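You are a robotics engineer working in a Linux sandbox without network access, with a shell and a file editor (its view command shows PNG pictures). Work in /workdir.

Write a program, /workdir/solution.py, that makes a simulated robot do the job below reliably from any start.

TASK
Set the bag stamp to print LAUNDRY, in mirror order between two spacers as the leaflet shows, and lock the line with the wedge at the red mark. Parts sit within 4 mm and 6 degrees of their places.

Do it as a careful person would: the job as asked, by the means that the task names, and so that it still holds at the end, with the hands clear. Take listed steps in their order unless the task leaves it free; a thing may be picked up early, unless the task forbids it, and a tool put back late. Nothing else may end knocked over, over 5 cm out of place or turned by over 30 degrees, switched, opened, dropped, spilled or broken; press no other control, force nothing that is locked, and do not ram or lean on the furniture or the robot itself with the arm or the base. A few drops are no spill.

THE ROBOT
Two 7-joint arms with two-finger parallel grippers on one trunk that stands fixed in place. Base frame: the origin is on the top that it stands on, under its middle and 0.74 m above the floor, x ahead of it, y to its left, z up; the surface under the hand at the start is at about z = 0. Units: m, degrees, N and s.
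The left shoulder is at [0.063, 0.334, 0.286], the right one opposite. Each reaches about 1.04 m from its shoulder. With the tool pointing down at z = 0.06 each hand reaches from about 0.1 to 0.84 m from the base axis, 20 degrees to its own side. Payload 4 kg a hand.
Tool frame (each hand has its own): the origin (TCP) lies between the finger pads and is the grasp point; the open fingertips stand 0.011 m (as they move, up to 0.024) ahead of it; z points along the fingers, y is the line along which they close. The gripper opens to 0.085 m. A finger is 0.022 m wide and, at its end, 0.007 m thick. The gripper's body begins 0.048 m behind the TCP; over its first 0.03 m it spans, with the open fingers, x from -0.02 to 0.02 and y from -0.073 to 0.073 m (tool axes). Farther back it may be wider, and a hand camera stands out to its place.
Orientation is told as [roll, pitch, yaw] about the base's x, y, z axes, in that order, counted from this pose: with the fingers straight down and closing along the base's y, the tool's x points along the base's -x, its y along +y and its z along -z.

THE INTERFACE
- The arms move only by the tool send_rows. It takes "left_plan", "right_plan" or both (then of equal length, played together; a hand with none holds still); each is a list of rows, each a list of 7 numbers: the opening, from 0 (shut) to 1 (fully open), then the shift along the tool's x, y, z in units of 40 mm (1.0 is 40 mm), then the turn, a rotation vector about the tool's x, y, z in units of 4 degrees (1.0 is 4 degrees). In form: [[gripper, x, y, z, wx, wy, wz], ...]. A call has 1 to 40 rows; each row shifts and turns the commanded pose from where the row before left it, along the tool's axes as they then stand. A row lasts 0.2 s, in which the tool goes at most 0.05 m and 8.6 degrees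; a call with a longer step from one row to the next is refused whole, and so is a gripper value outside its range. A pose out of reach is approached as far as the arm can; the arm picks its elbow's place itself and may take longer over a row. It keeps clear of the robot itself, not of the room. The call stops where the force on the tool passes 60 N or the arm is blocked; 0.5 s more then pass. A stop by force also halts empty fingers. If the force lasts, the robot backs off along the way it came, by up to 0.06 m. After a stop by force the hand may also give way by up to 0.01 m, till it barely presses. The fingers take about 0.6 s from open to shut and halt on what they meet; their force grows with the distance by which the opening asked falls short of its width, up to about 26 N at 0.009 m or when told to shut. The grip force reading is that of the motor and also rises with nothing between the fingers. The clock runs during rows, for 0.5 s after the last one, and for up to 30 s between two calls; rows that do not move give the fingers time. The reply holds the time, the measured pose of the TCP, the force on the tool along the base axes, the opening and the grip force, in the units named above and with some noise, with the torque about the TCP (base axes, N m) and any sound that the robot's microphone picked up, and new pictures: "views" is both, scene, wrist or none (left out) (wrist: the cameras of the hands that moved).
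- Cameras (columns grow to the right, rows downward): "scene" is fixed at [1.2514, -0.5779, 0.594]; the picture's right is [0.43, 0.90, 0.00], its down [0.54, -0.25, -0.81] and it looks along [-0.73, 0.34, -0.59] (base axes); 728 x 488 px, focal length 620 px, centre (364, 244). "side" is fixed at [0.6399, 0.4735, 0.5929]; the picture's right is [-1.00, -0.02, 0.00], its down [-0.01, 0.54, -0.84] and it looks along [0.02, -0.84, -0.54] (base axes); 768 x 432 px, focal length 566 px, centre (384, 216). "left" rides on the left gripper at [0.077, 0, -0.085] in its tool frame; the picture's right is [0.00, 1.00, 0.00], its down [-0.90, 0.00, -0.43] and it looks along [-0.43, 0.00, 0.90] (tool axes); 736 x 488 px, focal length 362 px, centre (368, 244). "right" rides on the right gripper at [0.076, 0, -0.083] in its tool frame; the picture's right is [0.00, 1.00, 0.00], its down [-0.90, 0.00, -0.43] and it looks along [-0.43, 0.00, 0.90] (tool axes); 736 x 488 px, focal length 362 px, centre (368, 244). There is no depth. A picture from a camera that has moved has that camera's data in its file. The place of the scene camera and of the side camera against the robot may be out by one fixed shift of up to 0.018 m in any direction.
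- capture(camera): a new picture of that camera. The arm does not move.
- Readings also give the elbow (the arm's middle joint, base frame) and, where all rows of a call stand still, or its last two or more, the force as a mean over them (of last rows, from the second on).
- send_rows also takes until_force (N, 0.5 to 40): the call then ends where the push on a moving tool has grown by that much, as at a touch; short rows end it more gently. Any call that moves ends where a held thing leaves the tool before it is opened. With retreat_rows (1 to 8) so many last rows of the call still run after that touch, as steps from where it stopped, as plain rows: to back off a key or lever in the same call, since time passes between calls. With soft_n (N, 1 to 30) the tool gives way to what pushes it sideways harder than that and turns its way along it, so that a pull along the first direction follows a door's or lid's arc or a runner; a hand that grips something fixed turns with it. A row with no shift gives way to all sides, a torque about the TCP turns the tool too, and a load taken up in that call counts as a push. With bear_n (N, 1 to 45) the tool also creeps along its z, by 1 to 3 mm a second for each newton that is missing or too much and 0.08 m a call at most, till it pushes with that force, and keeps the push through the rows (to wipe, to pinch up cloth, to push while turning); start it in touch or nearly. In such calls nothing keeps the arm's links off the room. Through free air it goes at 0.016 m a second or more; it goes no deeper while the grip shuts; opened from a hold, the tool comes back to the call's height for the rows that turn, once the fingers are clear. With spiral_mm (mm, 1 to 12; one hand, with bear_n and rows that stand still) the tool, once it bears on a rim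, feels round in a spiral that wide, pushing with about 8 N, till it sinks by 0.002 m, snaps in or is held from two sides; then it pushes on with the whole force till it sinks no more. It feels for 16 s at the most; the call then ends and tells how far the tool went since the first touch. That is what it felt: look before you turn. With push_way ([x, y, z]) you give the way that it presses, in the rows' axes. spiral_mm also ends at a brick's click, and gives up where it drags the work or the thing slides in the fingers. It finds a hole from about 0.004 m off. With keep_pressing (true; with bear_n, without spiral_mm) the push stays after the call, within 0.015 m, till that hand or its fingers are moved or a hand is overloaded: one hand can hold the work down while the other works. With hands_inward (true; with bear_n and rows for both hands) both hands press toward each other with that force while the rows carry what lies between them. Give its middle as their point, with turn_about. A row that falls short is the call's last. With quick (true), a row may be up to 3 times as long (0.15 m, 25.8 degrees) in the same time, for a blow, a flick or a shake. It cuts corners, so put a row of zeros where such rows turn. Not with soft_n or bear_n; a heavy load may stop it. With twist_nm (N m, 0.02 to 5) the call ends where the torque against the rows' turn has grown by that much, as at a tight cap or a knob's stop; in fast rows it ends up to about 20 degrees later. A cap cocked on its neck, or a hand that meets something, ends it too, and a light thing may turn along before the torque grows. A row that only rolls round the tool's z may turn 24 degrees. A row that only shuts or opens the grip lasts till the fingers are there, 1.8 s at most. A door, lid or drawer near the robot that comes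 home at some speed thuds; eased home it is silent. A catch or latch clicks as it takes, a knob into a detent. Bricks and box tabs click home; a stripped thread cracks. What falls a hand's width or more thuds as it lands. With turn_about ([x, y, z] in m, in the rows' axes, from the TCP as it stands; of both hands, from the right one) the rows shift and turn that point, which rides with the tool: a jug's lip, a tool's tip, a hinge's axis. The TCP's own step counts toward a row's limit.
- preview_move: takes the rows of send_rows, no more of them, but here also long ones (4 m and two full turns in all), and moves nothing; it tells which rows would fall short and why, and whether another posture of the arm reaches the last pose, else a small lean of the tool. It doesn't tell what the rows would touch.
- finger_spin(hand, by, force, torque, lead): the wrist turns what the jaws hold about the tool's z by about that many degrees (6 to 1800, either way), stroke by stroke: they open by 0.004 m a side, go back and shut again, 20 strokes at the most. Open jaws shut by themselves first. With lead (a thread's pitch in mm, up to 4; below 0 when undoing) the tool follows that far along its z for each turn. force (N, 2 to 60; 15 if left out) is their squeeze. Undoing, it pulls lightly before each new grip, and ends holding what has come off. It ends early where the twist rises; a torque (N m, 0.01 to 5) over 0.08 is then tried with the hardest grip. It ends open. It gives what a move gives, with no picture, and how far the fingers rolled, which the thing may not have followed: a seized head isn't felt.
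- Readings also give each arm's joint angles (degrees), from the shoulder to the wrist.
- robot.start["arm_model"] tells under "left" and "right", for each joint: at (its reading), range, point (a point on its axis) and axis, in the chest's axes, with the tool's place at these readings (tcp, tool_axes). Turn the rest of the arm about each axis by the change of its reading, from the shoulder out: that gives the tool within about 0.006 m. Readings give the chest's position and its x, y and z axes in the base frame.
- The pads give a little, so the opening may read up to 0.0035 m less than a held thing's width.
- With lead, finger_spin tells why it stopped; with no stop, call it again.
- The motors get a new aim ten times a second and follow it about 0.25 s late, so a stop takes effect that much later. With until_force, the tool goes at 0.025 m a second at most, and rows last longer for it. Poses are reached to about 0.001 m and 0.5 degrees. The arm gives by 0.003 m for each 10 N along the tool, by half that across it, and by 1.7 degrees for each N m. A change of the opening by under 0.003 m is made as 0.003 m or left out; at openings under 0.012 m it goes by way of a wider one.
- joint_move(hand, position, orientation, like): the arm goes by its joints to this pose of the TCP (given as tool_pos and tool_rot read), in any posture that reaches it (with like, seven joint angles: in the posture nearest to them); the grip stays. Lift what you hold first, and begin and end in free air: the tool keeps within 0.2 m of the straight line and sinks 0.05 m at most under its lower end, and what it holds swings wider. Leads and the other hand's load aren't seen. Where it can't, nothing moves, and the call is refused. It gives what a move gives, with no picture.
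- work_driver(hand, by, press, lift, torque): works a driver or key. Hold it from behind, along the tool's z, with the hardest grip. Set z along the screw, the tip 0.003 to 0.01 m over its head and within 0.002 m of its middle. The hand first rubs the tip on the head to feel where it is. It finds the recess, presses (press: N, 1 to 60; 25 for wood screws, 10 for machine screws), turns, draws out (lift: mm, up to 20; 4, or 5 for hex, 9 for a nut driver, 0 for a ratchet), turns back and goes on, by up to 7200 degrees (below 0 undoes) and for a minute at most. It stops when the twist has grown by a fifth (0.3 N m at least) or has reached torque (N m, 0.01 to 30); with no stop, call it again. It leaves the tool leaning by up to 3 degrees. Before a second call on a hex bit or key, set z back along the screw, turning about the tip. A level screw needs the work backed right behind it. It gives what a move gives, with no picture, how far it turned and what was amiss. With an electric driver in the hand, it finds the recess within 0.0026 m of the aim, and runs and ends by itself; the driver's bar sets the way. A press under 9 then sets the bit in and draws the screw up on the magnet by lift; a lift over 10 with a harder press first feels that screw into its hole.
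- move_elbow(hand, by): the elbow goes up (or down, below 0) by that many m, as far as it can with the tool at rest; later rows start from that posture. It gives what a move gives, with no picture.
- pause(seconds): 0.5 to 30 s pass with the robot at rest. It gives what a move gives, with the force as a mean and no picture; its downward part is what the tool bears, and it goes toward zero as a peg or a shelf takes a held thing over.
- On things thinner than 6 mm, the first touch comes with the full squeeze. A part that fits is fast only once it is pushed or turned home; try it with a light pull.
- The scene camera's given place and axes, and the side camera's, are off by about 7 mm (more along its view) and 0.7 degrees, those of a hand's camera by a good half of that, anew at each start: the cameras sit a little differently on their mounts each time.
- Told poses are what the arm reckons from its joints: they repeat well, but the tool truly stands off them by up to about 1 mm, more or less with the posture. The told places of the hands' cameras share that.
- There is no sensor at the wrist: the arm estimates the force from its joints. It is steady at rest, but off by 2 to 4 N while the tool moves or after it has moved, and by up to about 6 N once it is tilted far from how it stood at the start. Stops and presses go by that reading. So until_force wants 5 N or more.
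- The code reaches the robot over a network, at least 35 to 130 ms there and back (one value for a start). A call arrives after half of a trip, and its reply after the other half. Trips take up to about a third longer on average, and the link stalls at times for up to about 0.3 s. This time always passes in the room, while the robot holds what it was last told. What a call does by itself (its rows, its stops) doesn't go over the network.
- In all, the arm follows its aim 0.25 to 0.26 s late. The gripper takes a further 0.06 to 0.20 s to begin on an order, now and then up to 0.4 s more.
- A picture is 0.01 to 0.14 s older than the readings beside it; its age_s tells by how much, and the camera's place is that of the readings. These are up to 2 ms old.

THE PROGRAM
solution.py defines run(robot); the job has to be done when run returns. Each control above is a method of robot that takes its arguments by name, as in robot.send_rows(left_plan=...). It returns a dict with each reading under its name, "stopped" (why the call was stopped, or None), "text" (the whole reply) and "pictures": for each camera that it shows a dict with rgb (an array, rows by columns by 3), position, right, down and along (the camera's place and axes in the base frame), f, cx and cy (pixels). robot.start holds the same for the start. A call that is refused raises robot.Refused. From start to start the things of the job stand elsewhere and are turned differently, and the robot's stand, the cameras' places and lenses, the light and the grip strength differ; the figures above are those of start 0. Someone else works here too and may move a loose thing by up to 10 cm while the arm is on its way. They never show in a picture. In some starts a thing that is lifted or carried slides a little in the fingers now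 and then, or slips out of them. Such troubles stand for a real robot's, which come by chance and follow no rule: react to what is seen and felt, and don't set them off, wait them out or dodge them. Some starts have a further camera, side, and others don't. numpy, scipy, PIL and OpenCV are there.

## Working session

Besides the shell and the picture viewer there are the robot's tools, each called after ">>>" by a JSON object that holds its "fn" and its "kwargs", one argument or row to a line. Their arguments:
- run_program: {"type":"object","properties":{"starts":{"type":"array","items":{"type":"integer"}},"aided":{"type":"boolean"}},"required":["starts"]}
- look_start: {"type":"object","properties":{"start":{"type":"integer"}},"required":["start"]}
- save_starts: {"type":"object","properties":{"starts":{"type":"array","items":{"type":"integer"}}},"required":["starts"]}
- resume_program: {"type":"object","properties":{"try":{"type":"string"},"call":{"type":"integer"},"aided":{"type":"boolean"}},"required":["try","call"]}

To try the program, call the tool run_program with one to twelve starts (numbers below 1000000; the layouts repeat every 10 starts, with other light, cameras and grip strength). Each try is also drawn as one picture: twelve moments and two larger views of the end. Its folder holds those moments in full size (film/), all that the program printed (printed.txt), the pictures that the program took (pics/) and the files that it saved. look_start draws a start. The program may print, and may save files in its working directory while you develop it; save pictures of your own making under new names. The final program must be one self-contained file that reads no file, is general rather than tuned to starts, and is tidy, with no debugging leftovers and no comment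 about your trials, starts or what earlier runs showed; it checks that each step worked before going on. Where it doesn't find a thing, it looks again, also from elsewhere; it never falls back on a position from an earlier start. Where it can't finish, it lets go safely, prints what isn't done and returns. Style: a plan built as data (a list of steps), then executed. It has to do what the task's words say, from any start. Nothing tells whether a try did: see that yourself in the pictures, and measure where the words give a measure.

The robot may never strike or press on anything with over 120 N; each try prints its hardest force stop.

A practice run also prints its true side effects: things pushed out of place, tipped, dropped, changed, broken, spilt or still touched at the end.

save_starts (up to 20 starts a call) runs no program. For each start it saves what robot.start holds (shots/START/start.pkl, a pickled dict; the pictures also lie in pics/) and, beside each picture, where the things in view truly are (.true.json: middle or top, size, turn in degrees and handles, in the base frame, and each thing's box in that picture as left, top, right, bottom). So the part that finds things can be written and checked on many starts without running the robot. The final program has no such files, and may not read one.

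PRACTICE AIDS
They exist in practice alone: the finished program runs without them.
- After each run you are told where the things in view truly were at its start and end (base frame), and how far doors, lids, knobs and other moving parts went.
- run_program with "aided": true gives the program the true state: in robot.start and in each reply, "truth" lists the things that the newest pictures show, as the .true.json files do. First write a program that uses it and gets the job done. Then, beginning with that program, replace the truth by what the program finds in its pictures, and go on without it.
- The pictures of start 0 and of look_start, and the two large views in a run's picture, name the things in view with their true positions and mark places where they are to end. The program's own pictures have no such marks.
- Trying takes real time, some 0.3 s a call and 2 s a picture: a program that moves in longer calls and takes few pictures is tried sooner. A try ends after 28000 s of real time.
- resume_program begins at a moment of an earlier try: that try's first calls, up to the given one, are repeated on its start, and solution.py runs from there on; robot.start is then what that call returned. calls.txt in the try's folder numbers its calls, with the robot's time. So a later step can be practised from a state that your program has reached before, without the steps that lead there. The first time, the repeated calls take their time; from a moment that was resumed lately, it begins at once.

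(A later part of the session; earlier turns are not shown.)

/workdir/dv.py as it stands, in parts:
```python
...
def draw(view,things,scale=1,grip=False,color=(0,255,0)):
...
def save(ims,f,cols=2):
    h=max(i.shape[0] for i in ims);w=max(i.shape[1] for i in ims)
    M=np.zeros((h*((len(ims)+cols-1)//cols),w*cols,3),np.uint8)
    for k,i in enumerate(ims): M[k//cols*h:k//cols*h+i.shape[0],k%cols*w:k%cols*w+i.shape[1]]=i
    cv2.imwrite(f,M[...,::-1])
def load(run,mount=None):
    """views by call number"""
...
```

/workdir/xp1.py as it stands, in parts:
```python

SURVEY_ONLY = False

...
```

>>> {"fn": "run_program", "kwargs": {
  "starts": [19],
  "aided": true
}}

```text
start 19: the program ran to its end; ended at 347 s after 328 calls; force stops 0; side effects: none; picture: runs/005_start19/film.png
truly, at the start (base frame, m): stamp chase middle [0.506, -0.294, 0.011], turned 135.0 degrees; spacer block middle [0.416, -0.128, 0.011], turned 0.0 degrees; letter y block middle [0.632, -0.435, 0.014], turned -67.0 degrees; letter r block middle [0.666, -0.383, 0.014], turned -167.0 degrees; letter d block middle [0.473, -0.102, 0.014], turned 58.0 degrees; letter n block middle [0.757, -0.343, 0.014], turned -76.0 degrees; letter u block middle [0.347, -0.134, 0.014], turned -11.0 degrees; letter a block middle [0.601, -0.274, 0.014], turned 166.0 degrees; letter l block middle [0.656, -0.179, 0.014], turned -3.0 degrees; spacer block middle [0.475, -0.023, 0.011], turned 33.0 degrees; locking wedge middle [0.614, -0.2, 0.012], turned 32.0 degrees; leaflet middle [0.395, -0.493, 0.133], turned 143.0 degrees; letter p block middle [0.496, -0.149, 0.014], turned 135.0 degrees; letter t block middle [0.657, -0.31, 0.014], turned -45.0 degrees; letter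 v block middle [0.734, -0.281, 0.014], turned 135.0 degrees; teal t-shirt middle [0.126, 0.14, 0.025], its own corners (two of the hem, then the upper outer ends) [[0.145, 0.192, 0.006], [0.127, 0.133, 0.005], [0.059, 0.161, 0.004], [0.238, 0.09, 0.005]], the middle of its top edge [0.119, 0.083, 0.005], 22% lying open
truly, at the end (base frame, m): stamp chase middle [0.507, -0.294, 0.011], turned 135.0 degrees; spacer block middle [0.57, -0.358, 0.021], turned -45.0 degrees; letter y block middle [0.556, -0.344, 0.024], turned 135.0 degrees; letter r block middle [0.54, -0.328, 0.024], turned 135.0 degrees; letter d block middle [0.526, -0.313, 0.024], turned 135.0 degrees; letter n block middle [0.51, -0.298, 0.024], turned -45.0 degrees; letter u block middle [0.395, -0.154, 0.011], turned -91.0 degrees; letter a block middle [0.481, -0.267, 0.024], turned 135.0 degrees; letter l block middle [0.466, -0.252, 0.024], turned 135.0 degrees; spacer block middle [0.455, -0.241, 0.021], turned -45.0 degrees; locking wedge middle [0.445, -0.23, 0.022], turned -45.0 degrees; letter p block middle [0.496, -0.149, 0.014], turned 135.0 degrees; letter t block middle [0.657, -0.31, 0.014], turned -45.0 degrees; leaflet middle [0.395, -0.493, 0.133], turned 143.0 degrees; letter v block middle [0.734, -0.281, 0.014], turned 135.0 degrees; teal t-shirt middle [0.126, 0.14, 0.025], its own corners (two of the hem, then the upper outer ends) [[0.145, 0.192, 0.006], [0.127, 0.133, 0.005], [0.059, 0.161, 0.004], [0.238, 0.09, 0.005]], the middle of its top edge [0.119, 0.083, 0.005], 22% lying open
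0, 0.23] (1.0, 39)
at grasp [0.02, -0.13, 0.25, 0.1, 0.5, 0.03] [ 0.1 -1.4  1.5]
width 30.0 37.2 [ 0.  -2.   0.6] [0.05, 0.01, -0.05, -0.3, 0.2, 0.03]
  in hand [0.07, -0.02, 0.01, -0.01, 0.06, 0.05] (1.0, 15) w 30.0
  in hand [0.1, -0.01, -0.01, -0.02, -0.1, 0.12] (1.0, 15) w 30.0
  in hand [0.06, 0.01, -0.05, -0.02, -0.34, -0.02] (1.0, 22) w 30.0
  chase [-0.1, 0.35, -0.11, 0.0, 0.01, -0.04] (1.0, 115)
  err [0.41, -0.18, 0.03, 0.42, 0.08, 0.36]
  in hand [-0.04, 0.04, -0.01, -0.02, -0.08, -0.04] (1.0, 27) w 30.0
  chase [0.0, -0.01, 0.09, 0.0, -0.0, 0.01] (1.0, 82)
  err [0.33, -0.3, 0.01, 0.12, -0.06, -0.11]
  in [0.46, -0.16, -0.49, 0.12, -0.06, -0.11] [ 1.1 -1.3 -0.8]
   [302] STOPPED: stopped in row 5 (right hand): the force on the tool changed by as much as was asked; the commanded pose now lies on the row's line, as far along as the tool got
  down [0.38, -0.23, 0.01, 0.12, -0.06, -0.11] [ 1.  -1.5 -0.2]
  in hand [-0.06, 0.11, -0.0, 0.0, 0.0, -0.06] (1.0, 14) w 30.0
   [305] STOPPED: stopped in row 11 (right hand): the force on the tool changed by as much as was asked; the commanded pose now lies on the row's line, as far along as the tool got
  push [0.74, -0.17, 0.21, 0.02, -0.06, -0.11] [ 0.3 -1.9  1.6]
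  in hand [0.03, 0.01, 0.0, 0.02, 0.0, -0.18] (1.0, 13) w 30.0
  pull [0.25, -0.09, -2.29, 0.12, -0.06, -0.11] [ 0.2 -0.8  0.6]
  pull [0.19, -0.3, -5.29, 0.12, -0.06, -0.11] [ 1.7 -1.5 -0.4]
  pull [-0.02, -0.09, -8.49, 0.12, -0.06, -0.11] [-0.3 -1.5  0.5]
  in hand [-0.07, 0.02, -0.0, 0.01, 0.09, -0.12] (1.0, 20) w 30.0
   [313] STOPPED: stopped in row 20 (right hand): the force on the tool changed by as much as was asked; the commanded pose now lies on the row's line, as far along as the tool got
  push [0.66, -0.38, 0.21, 0.12, -0.06, -0.11] [-0.3 -0.2  1.4]
  chase [-0.23, -0.32, 0.05, -0.0, -0.0, 0.01] (0.9945945945945946, 185)
    spacer [-89.71, 0.09, 9.64, -0.05, -0.12, -0.31] (1.0, 26)
    Y [-70.05, 0.08, 11.58, 0.83, -1.2, -0.01] (0.8955223880597015, 67)
    R [-47.68, 0.01, 10.52, 0.25, -0.98, 0.02] (1.0, 72)
    D [-27.43, -0.15, 10.68, -0.17, -0.65, 0.31] (1.0, 76)
    N [-5.38, 0.32, 10.76, -0.18, -0.93, 0.03] (1.0, 53)
    U [11.06, -1.39, 16.4, 0.4, 1.14, 0.29] (0.4024390243902439, 82)
    A [36.88, -0.31, 10.28, 0.17, 0.43, 0.1] (1.0, 50)
    L [57.25, -0.25, 10.67, 0.14, 1.45, 0.16] (0.9056603773584906, 53)
    spacer [74.77, -0.44, 9.67, -0.02, 0.01, 0.44] (1.0, 22)
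    wedge [89.59, -0.36, 9.44, 0.0, 0.02, 0.14] (1.0, 27)
```

```bash
cd /workdir; cut -c1-220 runs/005_start19/printed.txt | grep -v 'force on the tool changed' | awk '/===== U/,/===== A/'; grep -E '=====|in hand|width' runs/005_start19/printed.txt | cut -c1-90 | head -40; python3 - <<'E'
from dv import *
vs,start,log=load('005')
for n,(name,kw,r) in enumerate(log,1):
    if r.get('stopped') and 'changed by as much' not in r['stopped']:
        print(n,r['text']); print(len(kw['right_plan']))
        for k in range(n-8,n+3):
            q=log[k][2];print(k+1,log[k][0],q.get('t'),q.get('right_tool_pos'),q.get('right_tool_rot'),q.get('right_grip_width'),[(t['centre'],t['yaw'],t['tilt'],t['size']) for t in q.get('truth',[]) if 'letter u' in t['name']])
E
```

```text
===== U call 173
part [0.48, 0.77, -0.0, 0.0, 0.0, -0.21] (1.0, 96)
at grasp [0.73, 0.03, 0.05, 0.1, -0.1, -0.11] [ 0.3 -0.7  1. ]
width 30.0 39.4 [ 0.3 -0.6  1.4] [0.73, 0.03, -0.25, 0.1, -0.1, -0.11]
  in hand [-0.35, -0.02, -0.02, 0.01, 0.19, -0.05] (0.9605263157894737, 76) w 30.0
  in hand [-0.44, -0.02, -0.03, -0.01, 0.34, -0.03] (0.9078947368421053, 76) w 30.0
   [186] STOPPED: stopped in row 8 (right hand): the held thing left the tool; the commanded pose is now the measured one
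  in hand [3.53, -0.16, -0.02, 0.01, 0.47, 0.02] (0.0, 53) w 19.599999999999998
  chase [-0.1, 0.09, -0.16, -0.01, -0.01, 0.04] (0.9559748427672956, 159)
  err [-0.64, 0.31, 0.02, 0.12, -0.13, -0.2]
  in hand [-0.68, -0.28, -0.0, 0.03, -2.22, 0.06] (0.2765957446808511, 47) w 19.599999999999998
  chase [0.05, 0.04, 0.07, -0.0, -0.0, -0.07] (0.9414893617021277, 188)
  err [0.77, -0.4, -0.21, -0.16, 0.06, 0.28]
  in [0.49, -0.54, -0.2, -0.16, 0.06, 0.28] [0.9 0.1 1.3]
  slid [0.26, -0.01, 0.02, -0.16, 0.06, 0.28] [-1.5  0.5 -0.5]
  down [0.3, 0.48, 2.62, -0.18, 0.06, -0.22] [ 1.9 -0.1  2.4]
  chase [-0.08, -0.27, 0.08, -0.0, 0.01, 0.03] (0.9841269841269841, 252)
    spacer [-90.02, -0.2, 9.37, 0.0, -0.2, 0.34] (1.0, 20)
    Y [-68.88, -0.13, 11.08, 0.53, -1.32, -0.15] (1.0, 58)
    R [-47.56, -0.03, 10.63, 0.26, 0.01, 0.52] (1.0, 65)
    D [-27.11, -0.18, 10.14, -0.14, -0.24, 0.4] (1.0, 74)
    N [-4.82, 0.32, 10.11, -0.03, -0.89, -0.13] (1.0, 70)
    U [15.99, -0.5, 10.14, 0.05, -0.03, 0.24] (0.18181818181818182, 77)
===== A call 200
===== spacer call 34
width 30.0 40.4 [ 1.9 -0.2  1.1] [0.21, -0.49, -0.35, 0.2, -0.4, 0.09]
  in hand [0.21, 0.01, -0.13, 0.0, -0.85, -0.04] (0.9347826086956522, 46) w 30.0
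  in hand [0.18, 0.21, -0.08, -0.01, -0.79, 0.0] (1.0, 46) w 30.0
  in hand [0.04, 0.06, 0.02, 0.03, -0.27, -0.23] (1.0, 47) w 30.0
  in hand [0.02, 0.09, 0.05, 0.03, -0.34, -0.24] (1.0, 47) w 30.0
===== Y call 61
width 30.0 38.2 [ 1.9 -0.9  0.5] [0.17, -0.46, 0.75, 0.0, -0.4, 0.24]
  in hand [-0.12, 0.0, -0.06, 0.04, 0.21, -0.11] (1.0, 64) w 30.0
  in hand [0.04, -0.01, -0.09, 0.03, -0.12, -0.13] (1.0, 64) w 30.0
  in hand [-0.12, -0.06, -0.03, 0.05, 0.18, -0.12] (1.0, 64) w 30.0
  in hand [-0.31, -0.09, 0.04, 0.04, 0.51, -0.13] (1.0, 55) w 30.0
===== R call 88
width 30.0 39.6 [ 1.6 -1.4  1.7] [-0.29, 0.47, -0.35, -0.1, 0.2, -0.2]
  in hand [0.3, 0.05, -0.01, -0.04, -0.66, -0.02] (0.9512195121951219, 82) w 30.0
  in hand [0.33, 0.04, -0.02, -0.04, -0.72, -0.04] (0.9878048780487805, 82) w 30.0
  in hand [0.18, 0.05, 0.04, -0.04, -0.43, -0.03] (0.8809523809523809, 84) w 30.0
  in hand [0.14, 0.08, 0.02, -0.03, -0.31, 0.02] (0.8428571428571429, 70) w 30.0
===== D call 119
width 30.0 37.1 [ 0.8 -0.9  0.1] [-0.35, -0.02, -0.75, 0.1, 0.2, 0.2]
  in hand [-0.02, -0.01, -0.11, 0.04, 0.28, 0.02] (0.963855421686747, 83) w 30.0
  in hand [-0.04, -0.03, -0.11, 0.01, 0.32, 0.02] (0.963855421686747, 83) w 30.0
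  in hand [0.12, -0.06, 0.08, -0.03, 0.26, -0.05] (0.9390243902439024, 82) w 30.0
  in hand [0.21, -0.05, 0.05, -0.02, 0.06, -0.02] (0.9390243902439024, 82) w 30.0
===== N call 146
width 30.0 39.0 [-0.1  0.8  0.3] [0.58, 0.6, 0.05, 0.1, 0.0, -0.09]
  in hand [0.34, 0.02, -0.11, 0.03, -0.26, -0.16] (0.974025974025974, 77) w 30.0
  in hand [0.38, 0.02, -0.11, 0.03, -0.34, -0.15] (0.9090909090909091, 77) w 30.0
  in hand [0.24, 0.01, -0.06, 0.02, -0.14, -0.19] (0.9090909090909091, 77) w 30.0
  in hand [0.18, 0.0, -0.02, 0.01, -0.09, -0.19] (0.8484848484848485, 66) w 30.0
===== U call 173
width 30.0 39.4 [ 0.3 -0.6  1.4] [0.73, 0.03, -0.25, 0.1, -0.1, -0.11]
  in hand [-0.35, -0.02, -0.02, 0.01, 0.19, -0.05] (0.9605263157894737, 76) w 30.0
  in hand [-0.44, -0.02, -0.03, -0.01, 0.34, -0.03] (0.9078947368421053, 76) w 30.0
  in hand [3.53, -0.16, -0.02, 0.01, 0.47, 0.02] (0.0, 53) w 19.599999999999998
  in hand [-0.68, -0.28, -0.0, 0.03, -2.22, 0.06] (0.2765957446808511, 47) w 19.5999999999
===== A call 200
width 30.0 37.3 [ 1.5 -2.2 -0.1] [-0.67, -0.41, -0.15, -0.3, -0.1, -0.08]
  in hand [0.09, -0.03, -0.02, -0.06, -0.19, 0.18] (1.0, 66) w 30.0
  in hand [0.11, -0.01, -0.02, -0.06, -0.23, 0.12] (1.0, 66) w 30.0
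186 t: 196.5
left_tool_pos: [0.4, 0.2997, 0.3302]
left_tool_rot: [0.0, 0.0, 0.0]
left_contact_force: [0.9, 0.3, -0.9]
left_ft_torque: [0.08, 0.31, 0.03]
left_grip_width: 0.0853
left_gripper_force: 0.0
left_joint angles: [2.1, 4.7, -3.0, 97.4, 0.3, 77.9, 174.8]
left_elbow: [0.094, 0.3341, 0.7049]
right_tool_pos: [0.398, -0.1828, 0.087]
right_tool_rot: [0.0, 0.0, -140.7]
right_contact_force: [0.8, -1.2, 1.4]
right_ft_torque: [0.26, -0.01, 0.04]
right_grip_width: 0.0196
right_gripper_force: 0.1
right_joint angles: [33.5, 27.8, 13.7, 119.2, -11.4, 34.2, 27.4]
right_elbow: [0.228, -0.2258, 0.657]
right joints allow a turn about the tool's z of: [260.0, -230.0]
chest position: [0.0001, -0.0, 0.2858]
chest axes: [[1.0, 0.0, 0.0], [0.0, 1.0, 0.0], [0.0, 0.0, 1.0]]
stopped in row 8 (right hand): the held thing left the tool; the commanded pose is now the measured one
21
179 send_rows 190.1 [0.3498, -0.1338, 0.0366] [-0.1, -0.1, 168.9] 0.0396 [([0.347, -0.134, 0.014], -11.0, 0, [0.022, 0.03, 0.027])]
180 send_rows 191.3 [0.3498, -0.1338, 0.0369] [-0.1, -0.1, 168.9] 0.03 [([0.347, -0.134, 0.014], -11.0, 0, [0.022, 0.03, 0.027])]
181 send_rows 192.2 [0.3498, -0.1338, 0.0369] [-0.1, -0.1, 168.9] 0.03 [([0.347, -0.134, 0.014], -11.0, 0, [0.022, 0.03, 0.027])]
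182 capture None None None None [([0.347, -0.134, 0.014], -11.0, 0, [0.022, 0.03, 0.027])]
183 send_rows 193.4 [0.3492, -0.1335, 0.0882] [-0.2, 0.0, 168.9] 0.03 [([0.347, -0.133, 0.065], -11.0, 0, [0.022, 0.03, 0.027])]
184 send_rows 194.2 [0.3491, -0.1335, 0.0874] [-0.1, -0.1, 168.9] 0.03 [([0.347, -0.133, 0.064], -11.0, 0, [0.022, 0.03, 0.027])]
185 capture None None None None [([0.347, -0.133, 0.064], -11.0, 0, [0.022, 0.03, 0.027])]
186 send_rows 196.5 [0.398, -0.1828, 0.087] [0.0, 0.0, -140.7] 0.0196 [([0.395, -0.154, 0.011], -91.0, 90, [0.022, 0.03, 0.027])]
187 send_rows 197.3 [0.3981, -0.1829, 0.0869] [0.0, 0.0, -140.7] 0.0196 [([0.395, -0.154, 0.011], -91.0, 90, [0.022, 0.03, 0.027])]
188 capture None None None None [([0.395, -0.154, 0.011], -91.0, 90, [0.022, 0.03, 0.027])]
189 send_rows 200.5 [0.4943, -0.281, 0.0607] [-0.1, 0.3, -45.3] 0.0196 [([0.395, -0.154, 0.011], -91.0, 90, [0.022, 0.03, 0.027])]
```

```bash
cd /workdir; sed -i 's/^SURVEY_ONLY = False/SURVEY_ONLY = True/' xp1.py; sed -i "s/print('mount', fmt(arm.mount.error), .*/print('mount', fmt(arm.mount.error))/" xp1.py; cat src/10_base.py src/20_view.py src/40_arm.py xp1.py hooks.py > solution.py; python3 -c "import solution"
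```

```text
(no output)
```

>>> {"fn": "run_program", "kwargs": {
  "starts": [0,2,3,4,5,6,7,8,11,15],
  "aided": true
}}

```text
start 0: the program ran to its end; ended at 39 s after 34 calls; force stops 0; side effects: none; picture: runs/006_start0/film.png
truly, at the start (base frame, m): stamp chase middle [0.55, -0.392, 0.011], turned -22.0 degrees; spacer block middle [0.477, -0.029, 0.011], turned 73.0 degrees; letter y block middle [0.77, -0.418, 0.014], turned -40.0 degrees; letter r block middle [0.71, -0.228, 0.014], turned -7.0 degrees; letter d block middle [0.359, -0.216, 0.014], turned -103.0 degrees; letter n block middle [0.843, -0.449, 0.014], turned 130.0 degrees; letter u block middle [0.451, -0.25, 0.014], turned 107.0 degrees; letter a block middle [0.423, -0.297, 0.014], turned 45.0 degrees; letter l block middle [0.807, -0.342, 0.014], turned -131.0 degrees; spacer block middle [0.462, -0.087, 0.011], turned 20.0 degrees; locking wedge middle [0.69, -0.344, 0.012], turned -141.0 degrees; leaflet middle [0.378, -0.549, 0.133], turned 131.0 degrees; letter p block middle [0.496, -0.149, 0.014], turned 135.0 degrees; leaflet middle [0.218, -0.743, 0.133], turned -45.0 degrees; teal t-shirt middle [0.126, 0.14, 0.025], its own corners (two of the hem, then the upper outer ends) [[0.145, 0.192, 0.006], [0.127, 0.133, 0.005], [0.059, 0.161, 0.004], [0.238, 0.09, 0.005]], the middle of its top edge [0.119, 0.083, 0.005], 22% lying open; letter t block middle [0.657, -0.31, 0.014], turned -45.0 degrees
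truly, at the end (base frame, m): stamp chase middle [0.55, -0.392, 0.011], turned -22.0 degrees; spacer block middle [0.477, -0.029, 0.011], turned 73.0 degrees; letter y block middle [0.77, -0.418, 0.014], turned -40.0 degrees; letter r block middle [0.71, -0.228, 0.014], turned -7.0 degrees; letter d block middle [0.359, -0.216, 0.014], turned -103.0 degrees; letter n block middle [0.843, -0.449, 0.014], turned 130.0 degrees; letter u block middle [0.451, -0.25, 0.014], turned 107.0 degrees; letter a block middle [0.423, -0.297, 0.014], turned 45.0 degrees; letter l block middle [0.807, -0.342, 0.014], turned -131.0 degrees; spacer block middle [0.462, -0.087, 0.011], turned 20.0 degrees; locking wedge middle [0.69, -0.344, 0.012], turned -141.0 degrees; letter t block middle [0.657, -0.31, 0.014], turned -45.0 degrees; letter v block middle [0.734, -0.281, 0.014], turned 135.0 degrees; letter p block middle [0.496, -0.149, 0.014], turned 135.0 degrees; leaflet middle [0.378, -0.549, 0.133], turned 131.0 degrees; teal t-shirt middle [0.126, 0.14, 0.025], its own corners (two of the hem, then the upper outer ends) [[0.145, 0.192, 0.006], [0.127, 0.133, 0.005], [0.059, 0.161, 0.004], [0.238, 0.09, 0.005]], the middle of its top edge [0.119, 0.083, 0.005], 22% lying open
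mount [-1.09, 1.3, -11.26, -0.08, -0.24, 0.14]

start 2: the program ran to its end; ended at 37 s after 34 calls; force stops 0; side effects: none; picture: runs/006_start2/film.png
truly, at the start (base frame, m): stamp chase middle [0.438, -0.28, 0.011], turned -84.0 degrees; spacer block middle [0.516, -0.021, 0.011], turned -26.0 degrees; letter y block middle [0.676, -0.466, 0.014], turned 132.0 degrees; letter r block middle [0.819, -0.364, 0.014], turned 173.0 degrees; letter d block middle [0.324, -0.125, 0.014], turned -172.0 degrees; letter n block middle [0.797, -0.299, 0.014], turned -127.0 degrees; letter u block middle [0.434, -0.076, 0.014], turned -126.0 degrees; letter a block middle [0.534, -0.074, 0.014], turned 26.0 degrees; letter l block middle [0.723, -0.388, 0.014], turned -179.0 degrees; spacer block middle [0.603, -0.122, 0.011], turned -109.0 degrees; locking wedge middle [0.609, -0.183, 0.012], turned 70.0 degrees; leaflet middle [0.333, -0.527, 0.133], turned 129.0 degrees; letter p block middle [0.496, -0.149, 0.014], turned 135.0 degrees; teal t-shirt middle [0.126, 0.14, 0.025], its own corners (two of the hem, then the upper outer ends) [[0.145, 0.192, 0.006], [0.127, 0.133, 0.005], [0.059, 0.161, 0.004], [0.238, 0.09, 0.005]], the middle of its top edge [0.119, 0.083, 0.005], 22% lying open; leaflet middle [0.219, -0.743, 0.133], turned -45.0 degrees
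truly, at the end (base frame, m): stamp chase middle [0.438, -0.28, 0.011], turned -84.0 degrees; spacer block middle [0.516, -0.021, 0.011], turned -26.0 degrees; letter y block middle [0.676, -0.466, 0.014], turned 132.0 degrees; letter r block middle [0.819, -0.364, 0.014], turned 173.0 degrees; letter d block middle [0.324, -0.125, 0.014], turned -172.0 degrees; letter n block middle [0.797, -0.299, 0.014], turned -127.0 degrees; letter u block middle [0.434, -0.076, 0.014], turned -126.0 degrees; letter a block middle [0.534, -0.074, 0.014], turned 26.0 degrees; letter l block middle [0.723, -0.388, 0.014], turned -179.0 degrees; spacer block middle [0.603, -0.122, 0.011], turned -109.0 degrees; locking wedge middle [0.609, -0.183, 0.012], turned 70.0 degrees; letter p block middle [0.496, -0.149, 0.014], turned 135.0 degrees; letter t block middle [0.657, -0.31, 0.014], turned -45.0 degrees; letter v block middle [0.734, -0.281, 0.014], turned 135.0 degrees; leaflet middle [0.333, -0.527, 0.133], turned 129.0 degrees; teal t-shirt middle [0.126, 0.14, 0.025], its own corners (two of the hem, then the upper outer ends) [[0.145, 0.192, 0.006], [0.127, 0.133, 0.005], [0.059, 0.161, 0.004], [0.238, 0.09, 0.005]], the middle of its top edge [0.119, 0.083, 0.005], 22% lying open
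mount [1.39, 2.63, 6.71, 0.29, -0.44, -0.23]

start 3: the program ran to its end; ended at 39 s after 34 calls; force stops 0; side effects: none; picture: runs/006_start3/film.png
truly, at the start (base frame, m): stamp chase middle [0.469, -0.278, 0.011], turned 157.0 degrees; spacer block middle [0.513, -0.048, 0.011], turned 134.0 degrees; letter y block middle [0.399, -0.119, 0.014], turned -169.0 degrees; letter r block middle [0.798, -0.299, 0.014], turned 117.0 degrees; letter d block middle [0.638, -0.133, 0.014], turned 68.0 degrees; letter n block middle [0.72, -0.405, 0.014], turned 57.0 degrees; letter u block middle [0.477, 0.013, 0.014], turned -150.0 degrees; letter a block middle [0.635, -0.365, 0.014], turned -60.0 degrees; letter l block middle [0.674, -0.19, 0.014], turned -28.0 degrees; spacer block middle [0.485, -0.085, 0.011], turned -140.0 degrees; locking wedge middle [0.567, -0.388, 0.012], turned 128.0 degrees; leaflet middle [0.378, -0.51, 0.133], turned 126.0 degrees; letter p block middle [0.496, -0.149, 0.014], turned 135.0 degrees; leaflet middle [0.218, -0.743, 0.133], turned -45.0 degrees; letter t block middle [0.657, -0.31, 0.014], turned -45.0 degrees
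truly, at the end (base frame, m): stamp chase middle [0.469, -0.278, 0.011], turned 157.0 degrees; spacer block middle [0.513, -0.048, 0.011], turned 134.0 degrees; letter y block middle [0.399, -0.119, 0.014], turned -169.0 degrees; letter r block middle [0.798, -0.299, 0.014], turned 117.0 degrees; letter d block middle [0.638, -0.133, 0.014], turned 68.0 degrees; letter n block middle [0.72, -0.405, 0.014], turned 57.0 degrees; letter u block middle [0.477, 0.013, 0.014], turned -150.0 degrees; letter a block middle [0.635, -0.365, 0.014], turned -60.0 degrees; letter l block middle [0.674, -0.19, 0.014], turned -28.0 degrees; spacer block middle [0.485, -0.085, 0.011], turned -140.0 degrees; locking wedge middle [0.567, -0.388, 0.012], turned 128.0 degrees; letter p block middle [0.496, -0.149, 0.014], turned 135.0 degrees; letter t block middle [0.657, -0.31, 0.014], turned -45.0 degrees; letter v block middle [0.734, -0.281, 0.014], turned 135.0 degrees; leaflet middle [0.378, -0.51, 0.133], turned 126.0 degrees; teal t-shirt middle [0.126, 0.14, 0.025], its own corners (two of the hem, then the upper outer ends) [[0.145, 0.192, 0.006], [0.127, 0.133, 0.005], [0.059, 0.161, 0.004], [0.238, 0.09, 0.005]], the middle of its top edge [0.119, 0.083, 0.005], 22% lying open
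mount [2.15, 0.28, 0.39, 0.18, -0.24, 0.27]

start 4: the program ran to its end; ended at 38 s after 34 calls; force stops 0; side effects: none; picture: runs/006_start4/film.png
truly, at the start (base frame, m): stamp chase middle [0.487, -0.29, 0.011], turned -58.0 degrees; spacer block middle [0.621, -0.132, 0.011], turned -34.0 degrees; letter y block middle [0.679, -0.441, 0.014], turned -25.0 degrees; letter r block middle [0.773, -0.247, 0.014], turned -138.0 degrees; letter d block middle [0.519, -0.077, 0.014], turned 86.0 degrees; letter n block middle [0.643, -0.395, 0.014], turned 45.0 degrees; letter u block middle [0.376, -0.182, 0.014], turned 63.0 degrees; letter a block middle [0.697, -0.382, 0.014], turned 26.0 degrees; letter l block middle [0.767, -0.412, 0.014], turned 96.0 degrees; spacer block middle [0.349, -0.131, 0.011], turned -4.0 degrees; locking wedge middle [0.579, -0.413, 0.012], turned 7.0 degrees; leaflet middle [0.376, -0.5, 0.133], turned 139.0 degrees; letter p block middle [0.496, -0.149, 0.014], turned 135.0 degrees; letter t block middle [0.657, -0.31, 0.014], turned -45.0 degrees; leaflet middle [0.219, -0.743, 0.133], turned -45.0 degrees
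truly, at the end (base frame, m): stamp chase middle [0.487, -0.29, 0.011], turned -58.0 degrees; spacer block middle [0.621, -0.132, 0.011], turned -34.0 degrees; letter y block middle [0.679, -0.441, 0.014], turned -25.0 degrees; letter r block middle [0.773, -0.247, 0.014], turned -138.0 degrees; letter d block middle [0.519, -0.077, 0.014], turned 86.0 degrees; letter n block middle [0.643, -0.395, 0.014], turned 45.0 degrees; letter u block middle [0.376, -0.182, 0.014], turned 63.0 degrees; letter a block middle [0.697, -0.382, 0.014], turned 26.0 degrees; letter l block middle [0.767, -0.412, 0.014], turned 96.0 degrees; spacer block middle [0.349, -0.131, 0.011], turned -4.0 degrees; locking wedge middle [0.579, -0.413, 0.012], turned 7.0 degrees; letter p block middle [0.496, -0.149, 0.014], turned 135.0 degrees; letter t block middle [0.657, -0.31, 0.014], turned -45.0 degrees; letter v block middle [0.734, -0.281, 0.014], turned 135.0 degrees; leaflet middle [0.376, -0.5, 0.133], turned 139.0 degrees; teal t-shirt middle [0.126, 0.14, 0.025], its own corners (two of the hem, then the upper outer ends) [[0.145, 0.192, 0.006], [0.127, 0.133, 0.005], [0.059, 0.161, 0.004], [0.238, 0.09, 0.005]], the middle of its top edge [0.119, 0.083, 0.005], 22% lying open
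mount [-0.69, -0.5, 5.06, -0.14, -0.18, -0.03]

start 5: the program ran to its end; ended at 43 s after 34 calls; force stops 0; side effects: none; picture: runs/006_start5/film.png
truly, at the start (base frame, m): stamp chase middle [0.467, -0.316, 0.011], turned 163.0 degrees; spacer block middle [0.363, -0.08, 0.011], turned 73.0 degrees; letter y block middle [0.46, -0.114, 0.014], turned -23.0 degrees; letter r block middle [0.899, -0.458, 0.014], turned 47.0 degrees; letter d block middle [0.445, -0.033, 0.014], turned -125.0 degrees; letter n block middle [0.688, -0.362, 0.014], turned 88.0 degrees; letter u block middle [0.502, -0.084, 0.014], turned 68.0 degrees; letter a block middle [0.608, -0.124, 0.014], turned 134.0 degrees; letter l block middle [0.754, -0.497, 0.014], turned 35.0 degrees; spacer block middle [0.796, -0.309, 0.011], turned -13.0 degrees; locking wedge middle [0.326, -0.245, 0.012], turned 55.0 degrees; leaflet middle [0.371, -0.55, 0.133], turned 143.0 degrees; letter p block middle [0.496, -0.149, 0.014], turned 135.0 degrees; letter t block middle [0.657, -0.31, 0.014], turned -45.0 degrees; leaflet middle [0.219, -0.743, 0.133], turned -45.0 degrees; letter v block middle [0.734, -0.281, 0.014], turned 135.0 degrees
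truly, at the end (base frame, m): stamp chase middle [0.467, -0.316, 0.011], turned 163.0 degrees; spacer block middle [0.363, -0.08, 0.011], turned 73.0 degrees; letter y block middle [0.46, -0.114, 0.014], turned -23.0 degrees; letter r block middle [0.899, -0.458, 0.014], turned 47.0 degrees; letter d block middle [0.445, -0.033, 0.014], turned -125.0 degrees; letter n block middle [0.688, -0.362, 0.014], turned 88.0 degrees; letter u block middle [0.502, -0.084, 0.014], turned 68.0 degrees; letter a block middle [0.608, -0.124, 0.014], turned 134.0 degrees; letter l block middle [0.754, -0.497, 0.014], turned 35.0 degrees; spacer block middle [0.796, -0.309, 0.011], turned -13.0 degrees; locking wedge middle [0.326, -0.245, 0.012], turned 55.0 degrees; letter p block middle [0.496, -0.149, 0.014], turned 135.0 degrees; letter t block middle [0.657, -0.31, 0.014], turned -45.0 degrees; letter v block middle [0.734, -0.281, 0.014], turned 135.0 degrees; leaflet middle [0.371, -0.55, 0.133], turned 143.0 degrees; teal t-shirt middle [0.126, 0.14, 0.025], its own corners (two of the hem, then the upper outer ends) [[0.145, 0.192, 0.006], [0.127, 0.133, 0.005], [0.059, 0.161, 0.004], [0.238, 0.09, 0.005]], the middle of its top edge [0.119, 0.083, 0.005], 22% lying open
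mount [1.44, -1.55, -6.67, 0.3, -0.03, 0.22]

start 6: the program ran to its end; ended at 37 s after 34 calls; force stops 0; side effects: none; picture: runs/006_start6/film.png
truly, at the start (base frame, m): stamp chase middle [0.481, -0.325, 0.011], turned -84.0 degrees; spacer block middle [0.349, -0.254, 0.011], turned 154.0 degrees; letter y block middle [0.811, -0.45, 0.014], turned -140.0 degrees; letter r block middle [0.676, -0.382, 0.014], turned -6.0 degrees; letter d block middle [0.392, -0.136, 0.014], turned -121.0 degrees; letter n block middle [0.591, -0.434, 0.014], turned -127.0 degrees; letter u block middle [0.64, -0.214, 0.014], turned -64.0 degrees; letter a block middle [0.684, -0.17, 0.014], turned 12.0 degrees; letter l block middle [0.698, -0.446, 0.014], turned 89.0 degrees; spacer block middle [0.453, -0.057, 0.011], turned 23.0 degrees; locking wedge middle [0.569, -0.091, 0.012], turned 20.0 degrees; leaflet middle [0.364, -0.538, 0.133], turned 134.0 degrees; letter p block middle [0.496, -0.149, 0.014], turned 135.0 degrees; letter t block middle [0.657, -0.31, 0.014], turned -45.0 degrees; letter v block middle [0.734, -0.281, 0.014], turned 135.0 degrees; leaflet middle [0.218, -0.743, 0.133], turned -45.0 degrees
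truly, at the end (base frame, m): stamp chase middle [0.481, -0.325, 0.011], turned -84.0 degrees; spacer block middle [0.349, -0.254, 0.011], turned 154.0 degrees; letter y block middle [0.811, -0.45, 0.014], turned -140.0 degrees; letter r block middle [0.676, -0.382, 0.014], turned -6.0 degrees; letter d block middle [0.392, -0.136, 0.014], turned -121.0 degrees; letter n block middle [0.591, -0.434, 0.014], turned -127.0 degrees; letter u block middle [0.64, -0.214, 0.014], turned -64.0 degrees; letter a block middle [0.684, -0.17, 0.014], turned 12.0 degrees; letter l block middle [0.698, -0.446, 0.014], turned 89.0 degrees; spacer block middle [0.453, -0.057, 0.011], turned 23.0 degrees; locking wedge middle [0.569, -0.091, 0.012], turned 20.0 degrees; letter t block middle [0.657, -0.31, 0.014], turned -45.0 degrees; letter p block middle [0.496, -0.149, 0.014], turned 135.0 degrees; letter v block middle [0.734, -0.281, 0.014], turned 135.0 degrees; leaflet middle [0.364, -0.538, 0.133], turned 134.0 degrees; teal t-shirt middle [0.126, 0.14, 0.025], its own corners (two of the hem, then the upper outer ends) [[0.145, 0.192, 0.006], [0.127, 0.133, 0.005], [0.059, 0.161, 0.004], [0.238, 0.09, 0.005]], the middle of its top edge [0.119, 0.083, 0.005], 22% lying open
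mount [4.46, 0.46, 3.05, 0.12, 0.21, -0.09]

start 7: the program ran to its end; ended at 39 s after 34 calls; force stops 0; side effects: none; picture: runs/006_start7/film.png
truly, at the start (base frame, m): stamp chase middle [0.505, -0.331, 0.011], turned 146.0 degrees; spacer block middle [0.541, -0.057, 0.011], turned 94.0 degrees; letter y block middle [0.652, -0.223, 0.014], turned -176.0 degrees; letter r block middle [0.724, -0.236, 0.014], turned 132.0 degrees; letter d block middle [0.385, -0.147, 0.014], turned 11.0 degrees; letter n block middle [0.716, -0.403, 0.014], turned 104.0 degrees; letter u block middle [0.597, -0.162, 0.014], turned 29.0 degrees; letter a block middle [0.615, -0.291, 0.014], turned 123.0 degrees; letter l block middle [0.559, -0.115, 0.014], turned 33.0 degrees; spacer block middle [0.3, -0.189, 0.011], turned 79.0 degrees; locking wedge middle [0.42, -0.056, 0.012], turned 126.0 degrees; leaflet middle [0.404, -0.548, 0.133], turned 139.0 degrees; letter p block middle [0.496, -0.149, 0.014], turned 135.0 degrees; letter t block middle [0.657, -0.31, 0.014], turned -45.0 degrees; leaflet middle [0.219, -0.743, 0.133], turned -45.0 degrees; letter v block middle [0.734, -0.281, 0.014], turned 135.0 degrees
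truly, at the end (base frame, m): stamp chase middle [0.505, -0.331, 0.011], turned 146.0 degrees; spacer block middle [0.541, -0.057, 0.011], turned 94.0 degrees; letter y block middle [0.652, -0.223, 0.014], turned -176.0 degrees; letter r block middle [0.724, -0.236, 0.014], turned 132.0 degrees; letter d block middle [0.385, -0.147, 0.014], turned 11.0 degrees; letter n block middle [0.716, -0.403, 0.014], turned 104.0 degrees; letter u block middle [0.597, -0.162, 0.014], turned 29.0 degrees; letter a block middle [0.615, -0.291, 0.014], turned 123.0 degrees; letter l block middle [0.559, -0.115, 0.014], turned 33.0 degrees; spacer block middle [0.3, -0.189, 0.011], turned 79.0 degrees; locking wedge middle [0.42, -0.056, 0.012], turned 126.0 degrees; letter t block middle [0.657, -0.31, 0.014], turned -45.0 degrees; letter p block middle [0.496, -0.149, 0.014], turned 135.0 degrees; letter v block middle [0.734, -0.281, 0.014], turned 135.0 degrees; leaflet middle [0.404, -0.548, 0.133], turned 139.0 degrees; teal t-shirt middle [0.126, 0.14, 0.025], its own corners (two of the hem, then the upper outer ends) [[0.145, 0.192, 0.006], [0.127, 0.133, 0.005], [0.059, 0.161, 0.004], [0.238, 0.09, 0.005]], the middle of its top edge [0.119, 0.083, 0.005], 22% lying open
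mount [5.44, -3.99, 4.31, 0.1, -0.24, 0.46]

start 8: the program ran to its end; ended at 43 s after 34 calls; force stops 0; side effects: none; picture: runs/006_start8/film.png
truly, at the start (base frame, m): stamp chase middle [0.509, -0.321, 0.011], turned 152.0 degrees; spacer block middle [0.546, -0.16, 0.011], turned -82.0 degrees; letter y block middle [0.595, -0.261, 0.014], turned 103.0 degrees; letter r block middle [0.753, -0.368, 0.014], turned -114.0 degrees; letter d block middle [0.396, -0.097, 0.014], turned -69.0 degrees; letter n block middle [0.63, -0.42, 0.014], turned -75.0 degrees; letter u block middle [0.51, -0.007, 0.014], turned -143.0 degrees; letter a block middle [0.361, -0.181, 0.014], turned -48.0 degrees; letter l block middle [0.878, -0.432, 0.014], turned 177.0 degrees; spacer block middle [0.701, -0.338, 0.011], turned 97.0 degrees; locking wedge middle [0.615, -0.109, 0.012], turned -50.0 degrees; leaflet middle [0.392, -0.529, 0.133], turned 147.0 degrees; letter p block middle [0.496, -0.149, 0.014], turned 135.0 degrees; letter t block middle [0.657, -0.31, 0.014], turned -45.0 degrees; leaflet middle [0.219, -0.743, 0.133], turned -45.0 degrees; letter v block middle [0.734, -0.281, 0.014], turned 135.0 degrees
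truly, at the end (base frame, m): stamp chase middle [0.509, -0.321, 0.011], turned 152.0 degrees; spacer block middle [0.546, -0.16, 0.011], turned -82.0 degrees; letter y block middle [0.595, -0.261, 0.014], turned 103.0 degrees; letter r block middle [0.753, -0.368, 0.014], turned -114.0 degrees; letter d block middle [0.396, -0.097, 0.014], turned -69.0 degrees; letter n block middle [0.63, -0.42, 0.014], turned -75.0 degrees; letter u block middle [0.51, -0.007, 0.014], turned -143.0 degrees; letter a block middle [0.361, -0.181, 0.014], turned -48.0 degrees; letter l block middle [0.878, -0.432, 0.014], turned 177.0 degrees; spacer block middle [0.701, -0.338, 0.011], turned 97.0 degrees; locking wedge middle [0.615, -0.109, 0.012], turned -50.0 degrees; letter t block middle [0.657, -0.31, 0.014], turned -45.0 degrees; letter p block middle [0.496, -0.149, 0.014], turned 135.0 degrees; letter v block middle [0.734, -0.281, 0.014], turned 135.0 degrees; leaflet middle [0.392, -0.529, 0.133], turned 147.0 degrees; teal t-shirt middle [0.126, 0.14, 0.025], its own corners (two of the hem, then the upper outer ends) [[0.145, 0.192, 0.006], [0.127, 0.133, 0.005], [0.059, 0.161, 0.004], [0.238, 0.09, 0.005]], the middle of its top edge [0.119, 0.083, 0.005], 22% lying open
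mount [-0.03, 0.34, -0.72, -0.56, -0.24, -0.12]

start 11: the program ran to its end; ended at 37 s after 34 calls; force stops 0; side effects: none; picture: runs/006_start11/film.png
truly, at the start (base frame, m): stamp chase middle [0.505, -0.309, 0.011], turned 113.0 degrees; spacer block middle [0.611, -0.165, 0.011], turned 62.0 degrees; letter y block middle [0.345, -0.208, 0.014], turned -121.0 degrees; letter r block middle [0.815, -0.471, 0.014], turned -31.0 degrees; letter d block middle [0.565, -0.099, 0.014], turned 168.0 degrees; letter n block middle [0.763, -0.333, 0.014], turned -26.0 degrees; letter u block middle [0.617, -0.232, 0.014], turned 16.0 degrees; letter a block middle [0.707, -0.391, 0.014], turned 24.0 degrees; letter l block middle [0.688, -0.497, 0.014], turned -16.0 degrees; spacer block middle [0.595, -0.438, 0.011], turned 4.0 degrees; locking wedge middle [0.415, -0.133, 0.012], turned 153.0 degrees; leaflet middle [0.355, -0.564, 0.133], turned 135.0 degrees; letter p block middle [0.496, -0.149, 0.014], turned 135.0 degrees; letter t block middle [0.657, -0.31, 0.014], turned -45.0 degrees; letter v block middle [0.734, -0.281, 0.014], turned 135.0 degrees; leaflet middle [0.219, -0.743, 0.133], turned -45.0 degrees
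truly, at the end (base frame, m): stamp chase middle [0.505, -0.309, 0.011], turned 113.0 degrees; spacer block middle [0.611, -0.165, 0.011], turned 62.0 degrees; letter y block middle [0.345, -0.208, 0.014], turned -121.0 degrees; letter r block middle [0.815, -0.471, 0.014], turned -31.0 degrees; letter d block middle [0.565, -0.099, 0.014], turned 168.0 degrees; letter n block middle [0.763, -0.333, 0.014], turned -26.0 degrees; letter u block middle [0.617, -0.232, 0.014], turned 16.0 degrees; letter a block middle [0.707, -0.391, 0.014], turned 24.0 degrees; letter l block middle [0.688, -0.497, 0.014], turned -16.0 degrees; spacer block middle [0.595, -0.438, 0.011], turned 4.0 degrees; locking wedge middle [0.415, -0.133, 0.012], turned 153.0 degrees; letter t block middle [0.657, -0.31, 0.014], turned -45.0 degrees; letter p block middle [0.496, -0.149, 0.014], turned 135.0 degrees; letter v block middle [0.734, -0.281, 0.014], turned 135.0 degrees; leaflet middle [0.355, -0.564, 0.133], turned 135.0 degrees; teal t-shirt middle [0.126, 0.14, 0.025], its own corners (two of the hem, then the upper outer ends) [[0.145, 0.192, 0.006], [0.127, 0.133, 0.005], [0.059, 0.161, 0.004], [0.238, 0.09, 0.005]], the middle of its top edge [0.119, 0.083, 0.005], 22% lying open
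mount [-1.57, -0.16, 3.08, -0.16, -0.05, -0.11]

start 15: the program ran to its end; ended at 40 s after 34 calls; force stops 0; side effects: none; picture: runs/006_start15/film.png
truly, at the start (base frame, m): stamp chase middle [0.467, -0.316, 0.011], turned 163.0 degrees; spacer block middle [0.363, -0.08, 0.011], turned 73.0 degrees; letter y block middle [0.46, -0.115, 0.014], turned -23.0 degrees; letter r block middle [0.898, -0.458, 0.014], turned 47.0 degrees; letter d block middle [0.445, -0.033, 0.014], turned -125.0 degrees; letter n block middle [0.688, -0.362, 0.014], turned 88.0 degrees; letter u block middle [0.502, -0.085, 0.014], turned 68.0 degrees; letter a block middle [0.608, -0.124, 0.014], turned 134.0 degrees; letter l block middle [0.754, -0.497, 0.014], turned 35.0 degrees; spacer block middle [0.796, -0.309, 0.011], turned -13.0 degrees; locking wedge middle [0.326, -0.245, 0.012], turned 55.0 degrees; leaflet middle [0.371, -0.55, 0.133], turned 143.0 degrees; letter p block middle [0.496, -0.149, 0.014], turned 135.0 degrees; teal t-shirt middle [0.126, 0.14, 0.025], its own corners (two of the hem, then the upper outer ends) [[0.145, 0.192, 0.006], [0.127, 0.133, 0.005], [0.059, 0.161, 0.004], [0.238, 0.09, 0.005]], the middle of its top edge [0.119, 0.083, 0.005], 22% lying open; letter t block middle [0.657, -0.31, 0.014], turned -45.0 degrees; leaflet middle [0.218, -0.743, 0.133], turned -45.0 degrees
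truly, at the end (base frame, m): stamp chase middle [0.467, -0.316, 0.011], turned 163.0 degrees; spacer block middle [0.363, -0.08, 0.011], turned 73.0 degrees; letter y block middle [0.46, -0.115, 0.014], turned -23.0 degrees; letter r block middle [0.898, -0.458, 0.014], turned 47.0 degrees; letter d block middle [0.445, -0.033, 0.014], turned -125.0 degrees; letter n block middle [0.688, -0.362, 0.014], turned 88.0 degrees; letter u block middle [0.502, -0.085, 0.014], turned 68.0 degrees; letter a block middle [0.608, -0.124, 0.014], turned 134.0 degrees; letter l block middle [0.754, -0.497, 0.014], turned 35.0 degrees; spacer block middle [0.796, -0.309, 0.011], turned -13.0 degrees; locking wedge middle [0.326, -0.245, 0.012], turned 55.0 degrees; letter p block middle [0.496, -0.149, 0.014], turned 135.0 degrees; letter t block middle [0.657, -0.31, 0.014], turned -45.0 degrees; letter v block middle [0.734, -0.281, 0.014], turned 135.0 degrees; leaflet middle [0.371, -0.55, 0.133], turned 143.0 degrees; teal t-shirt middle [0.126, 0.14, 0.025], its own corners (two of the hem, then the upper outer ends) [[0.145, 0.192, 0.006], [0.127, 0.133, 0.005], [0.059, 0.161, 0.004], [0.238, 0.09, 0.005]], the middle of its top edge [0.119, 0.083, 0.005], 22% lying open
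mount [0.81, 2.24, 2.38, 0.02, 0.12, -0.09]
```

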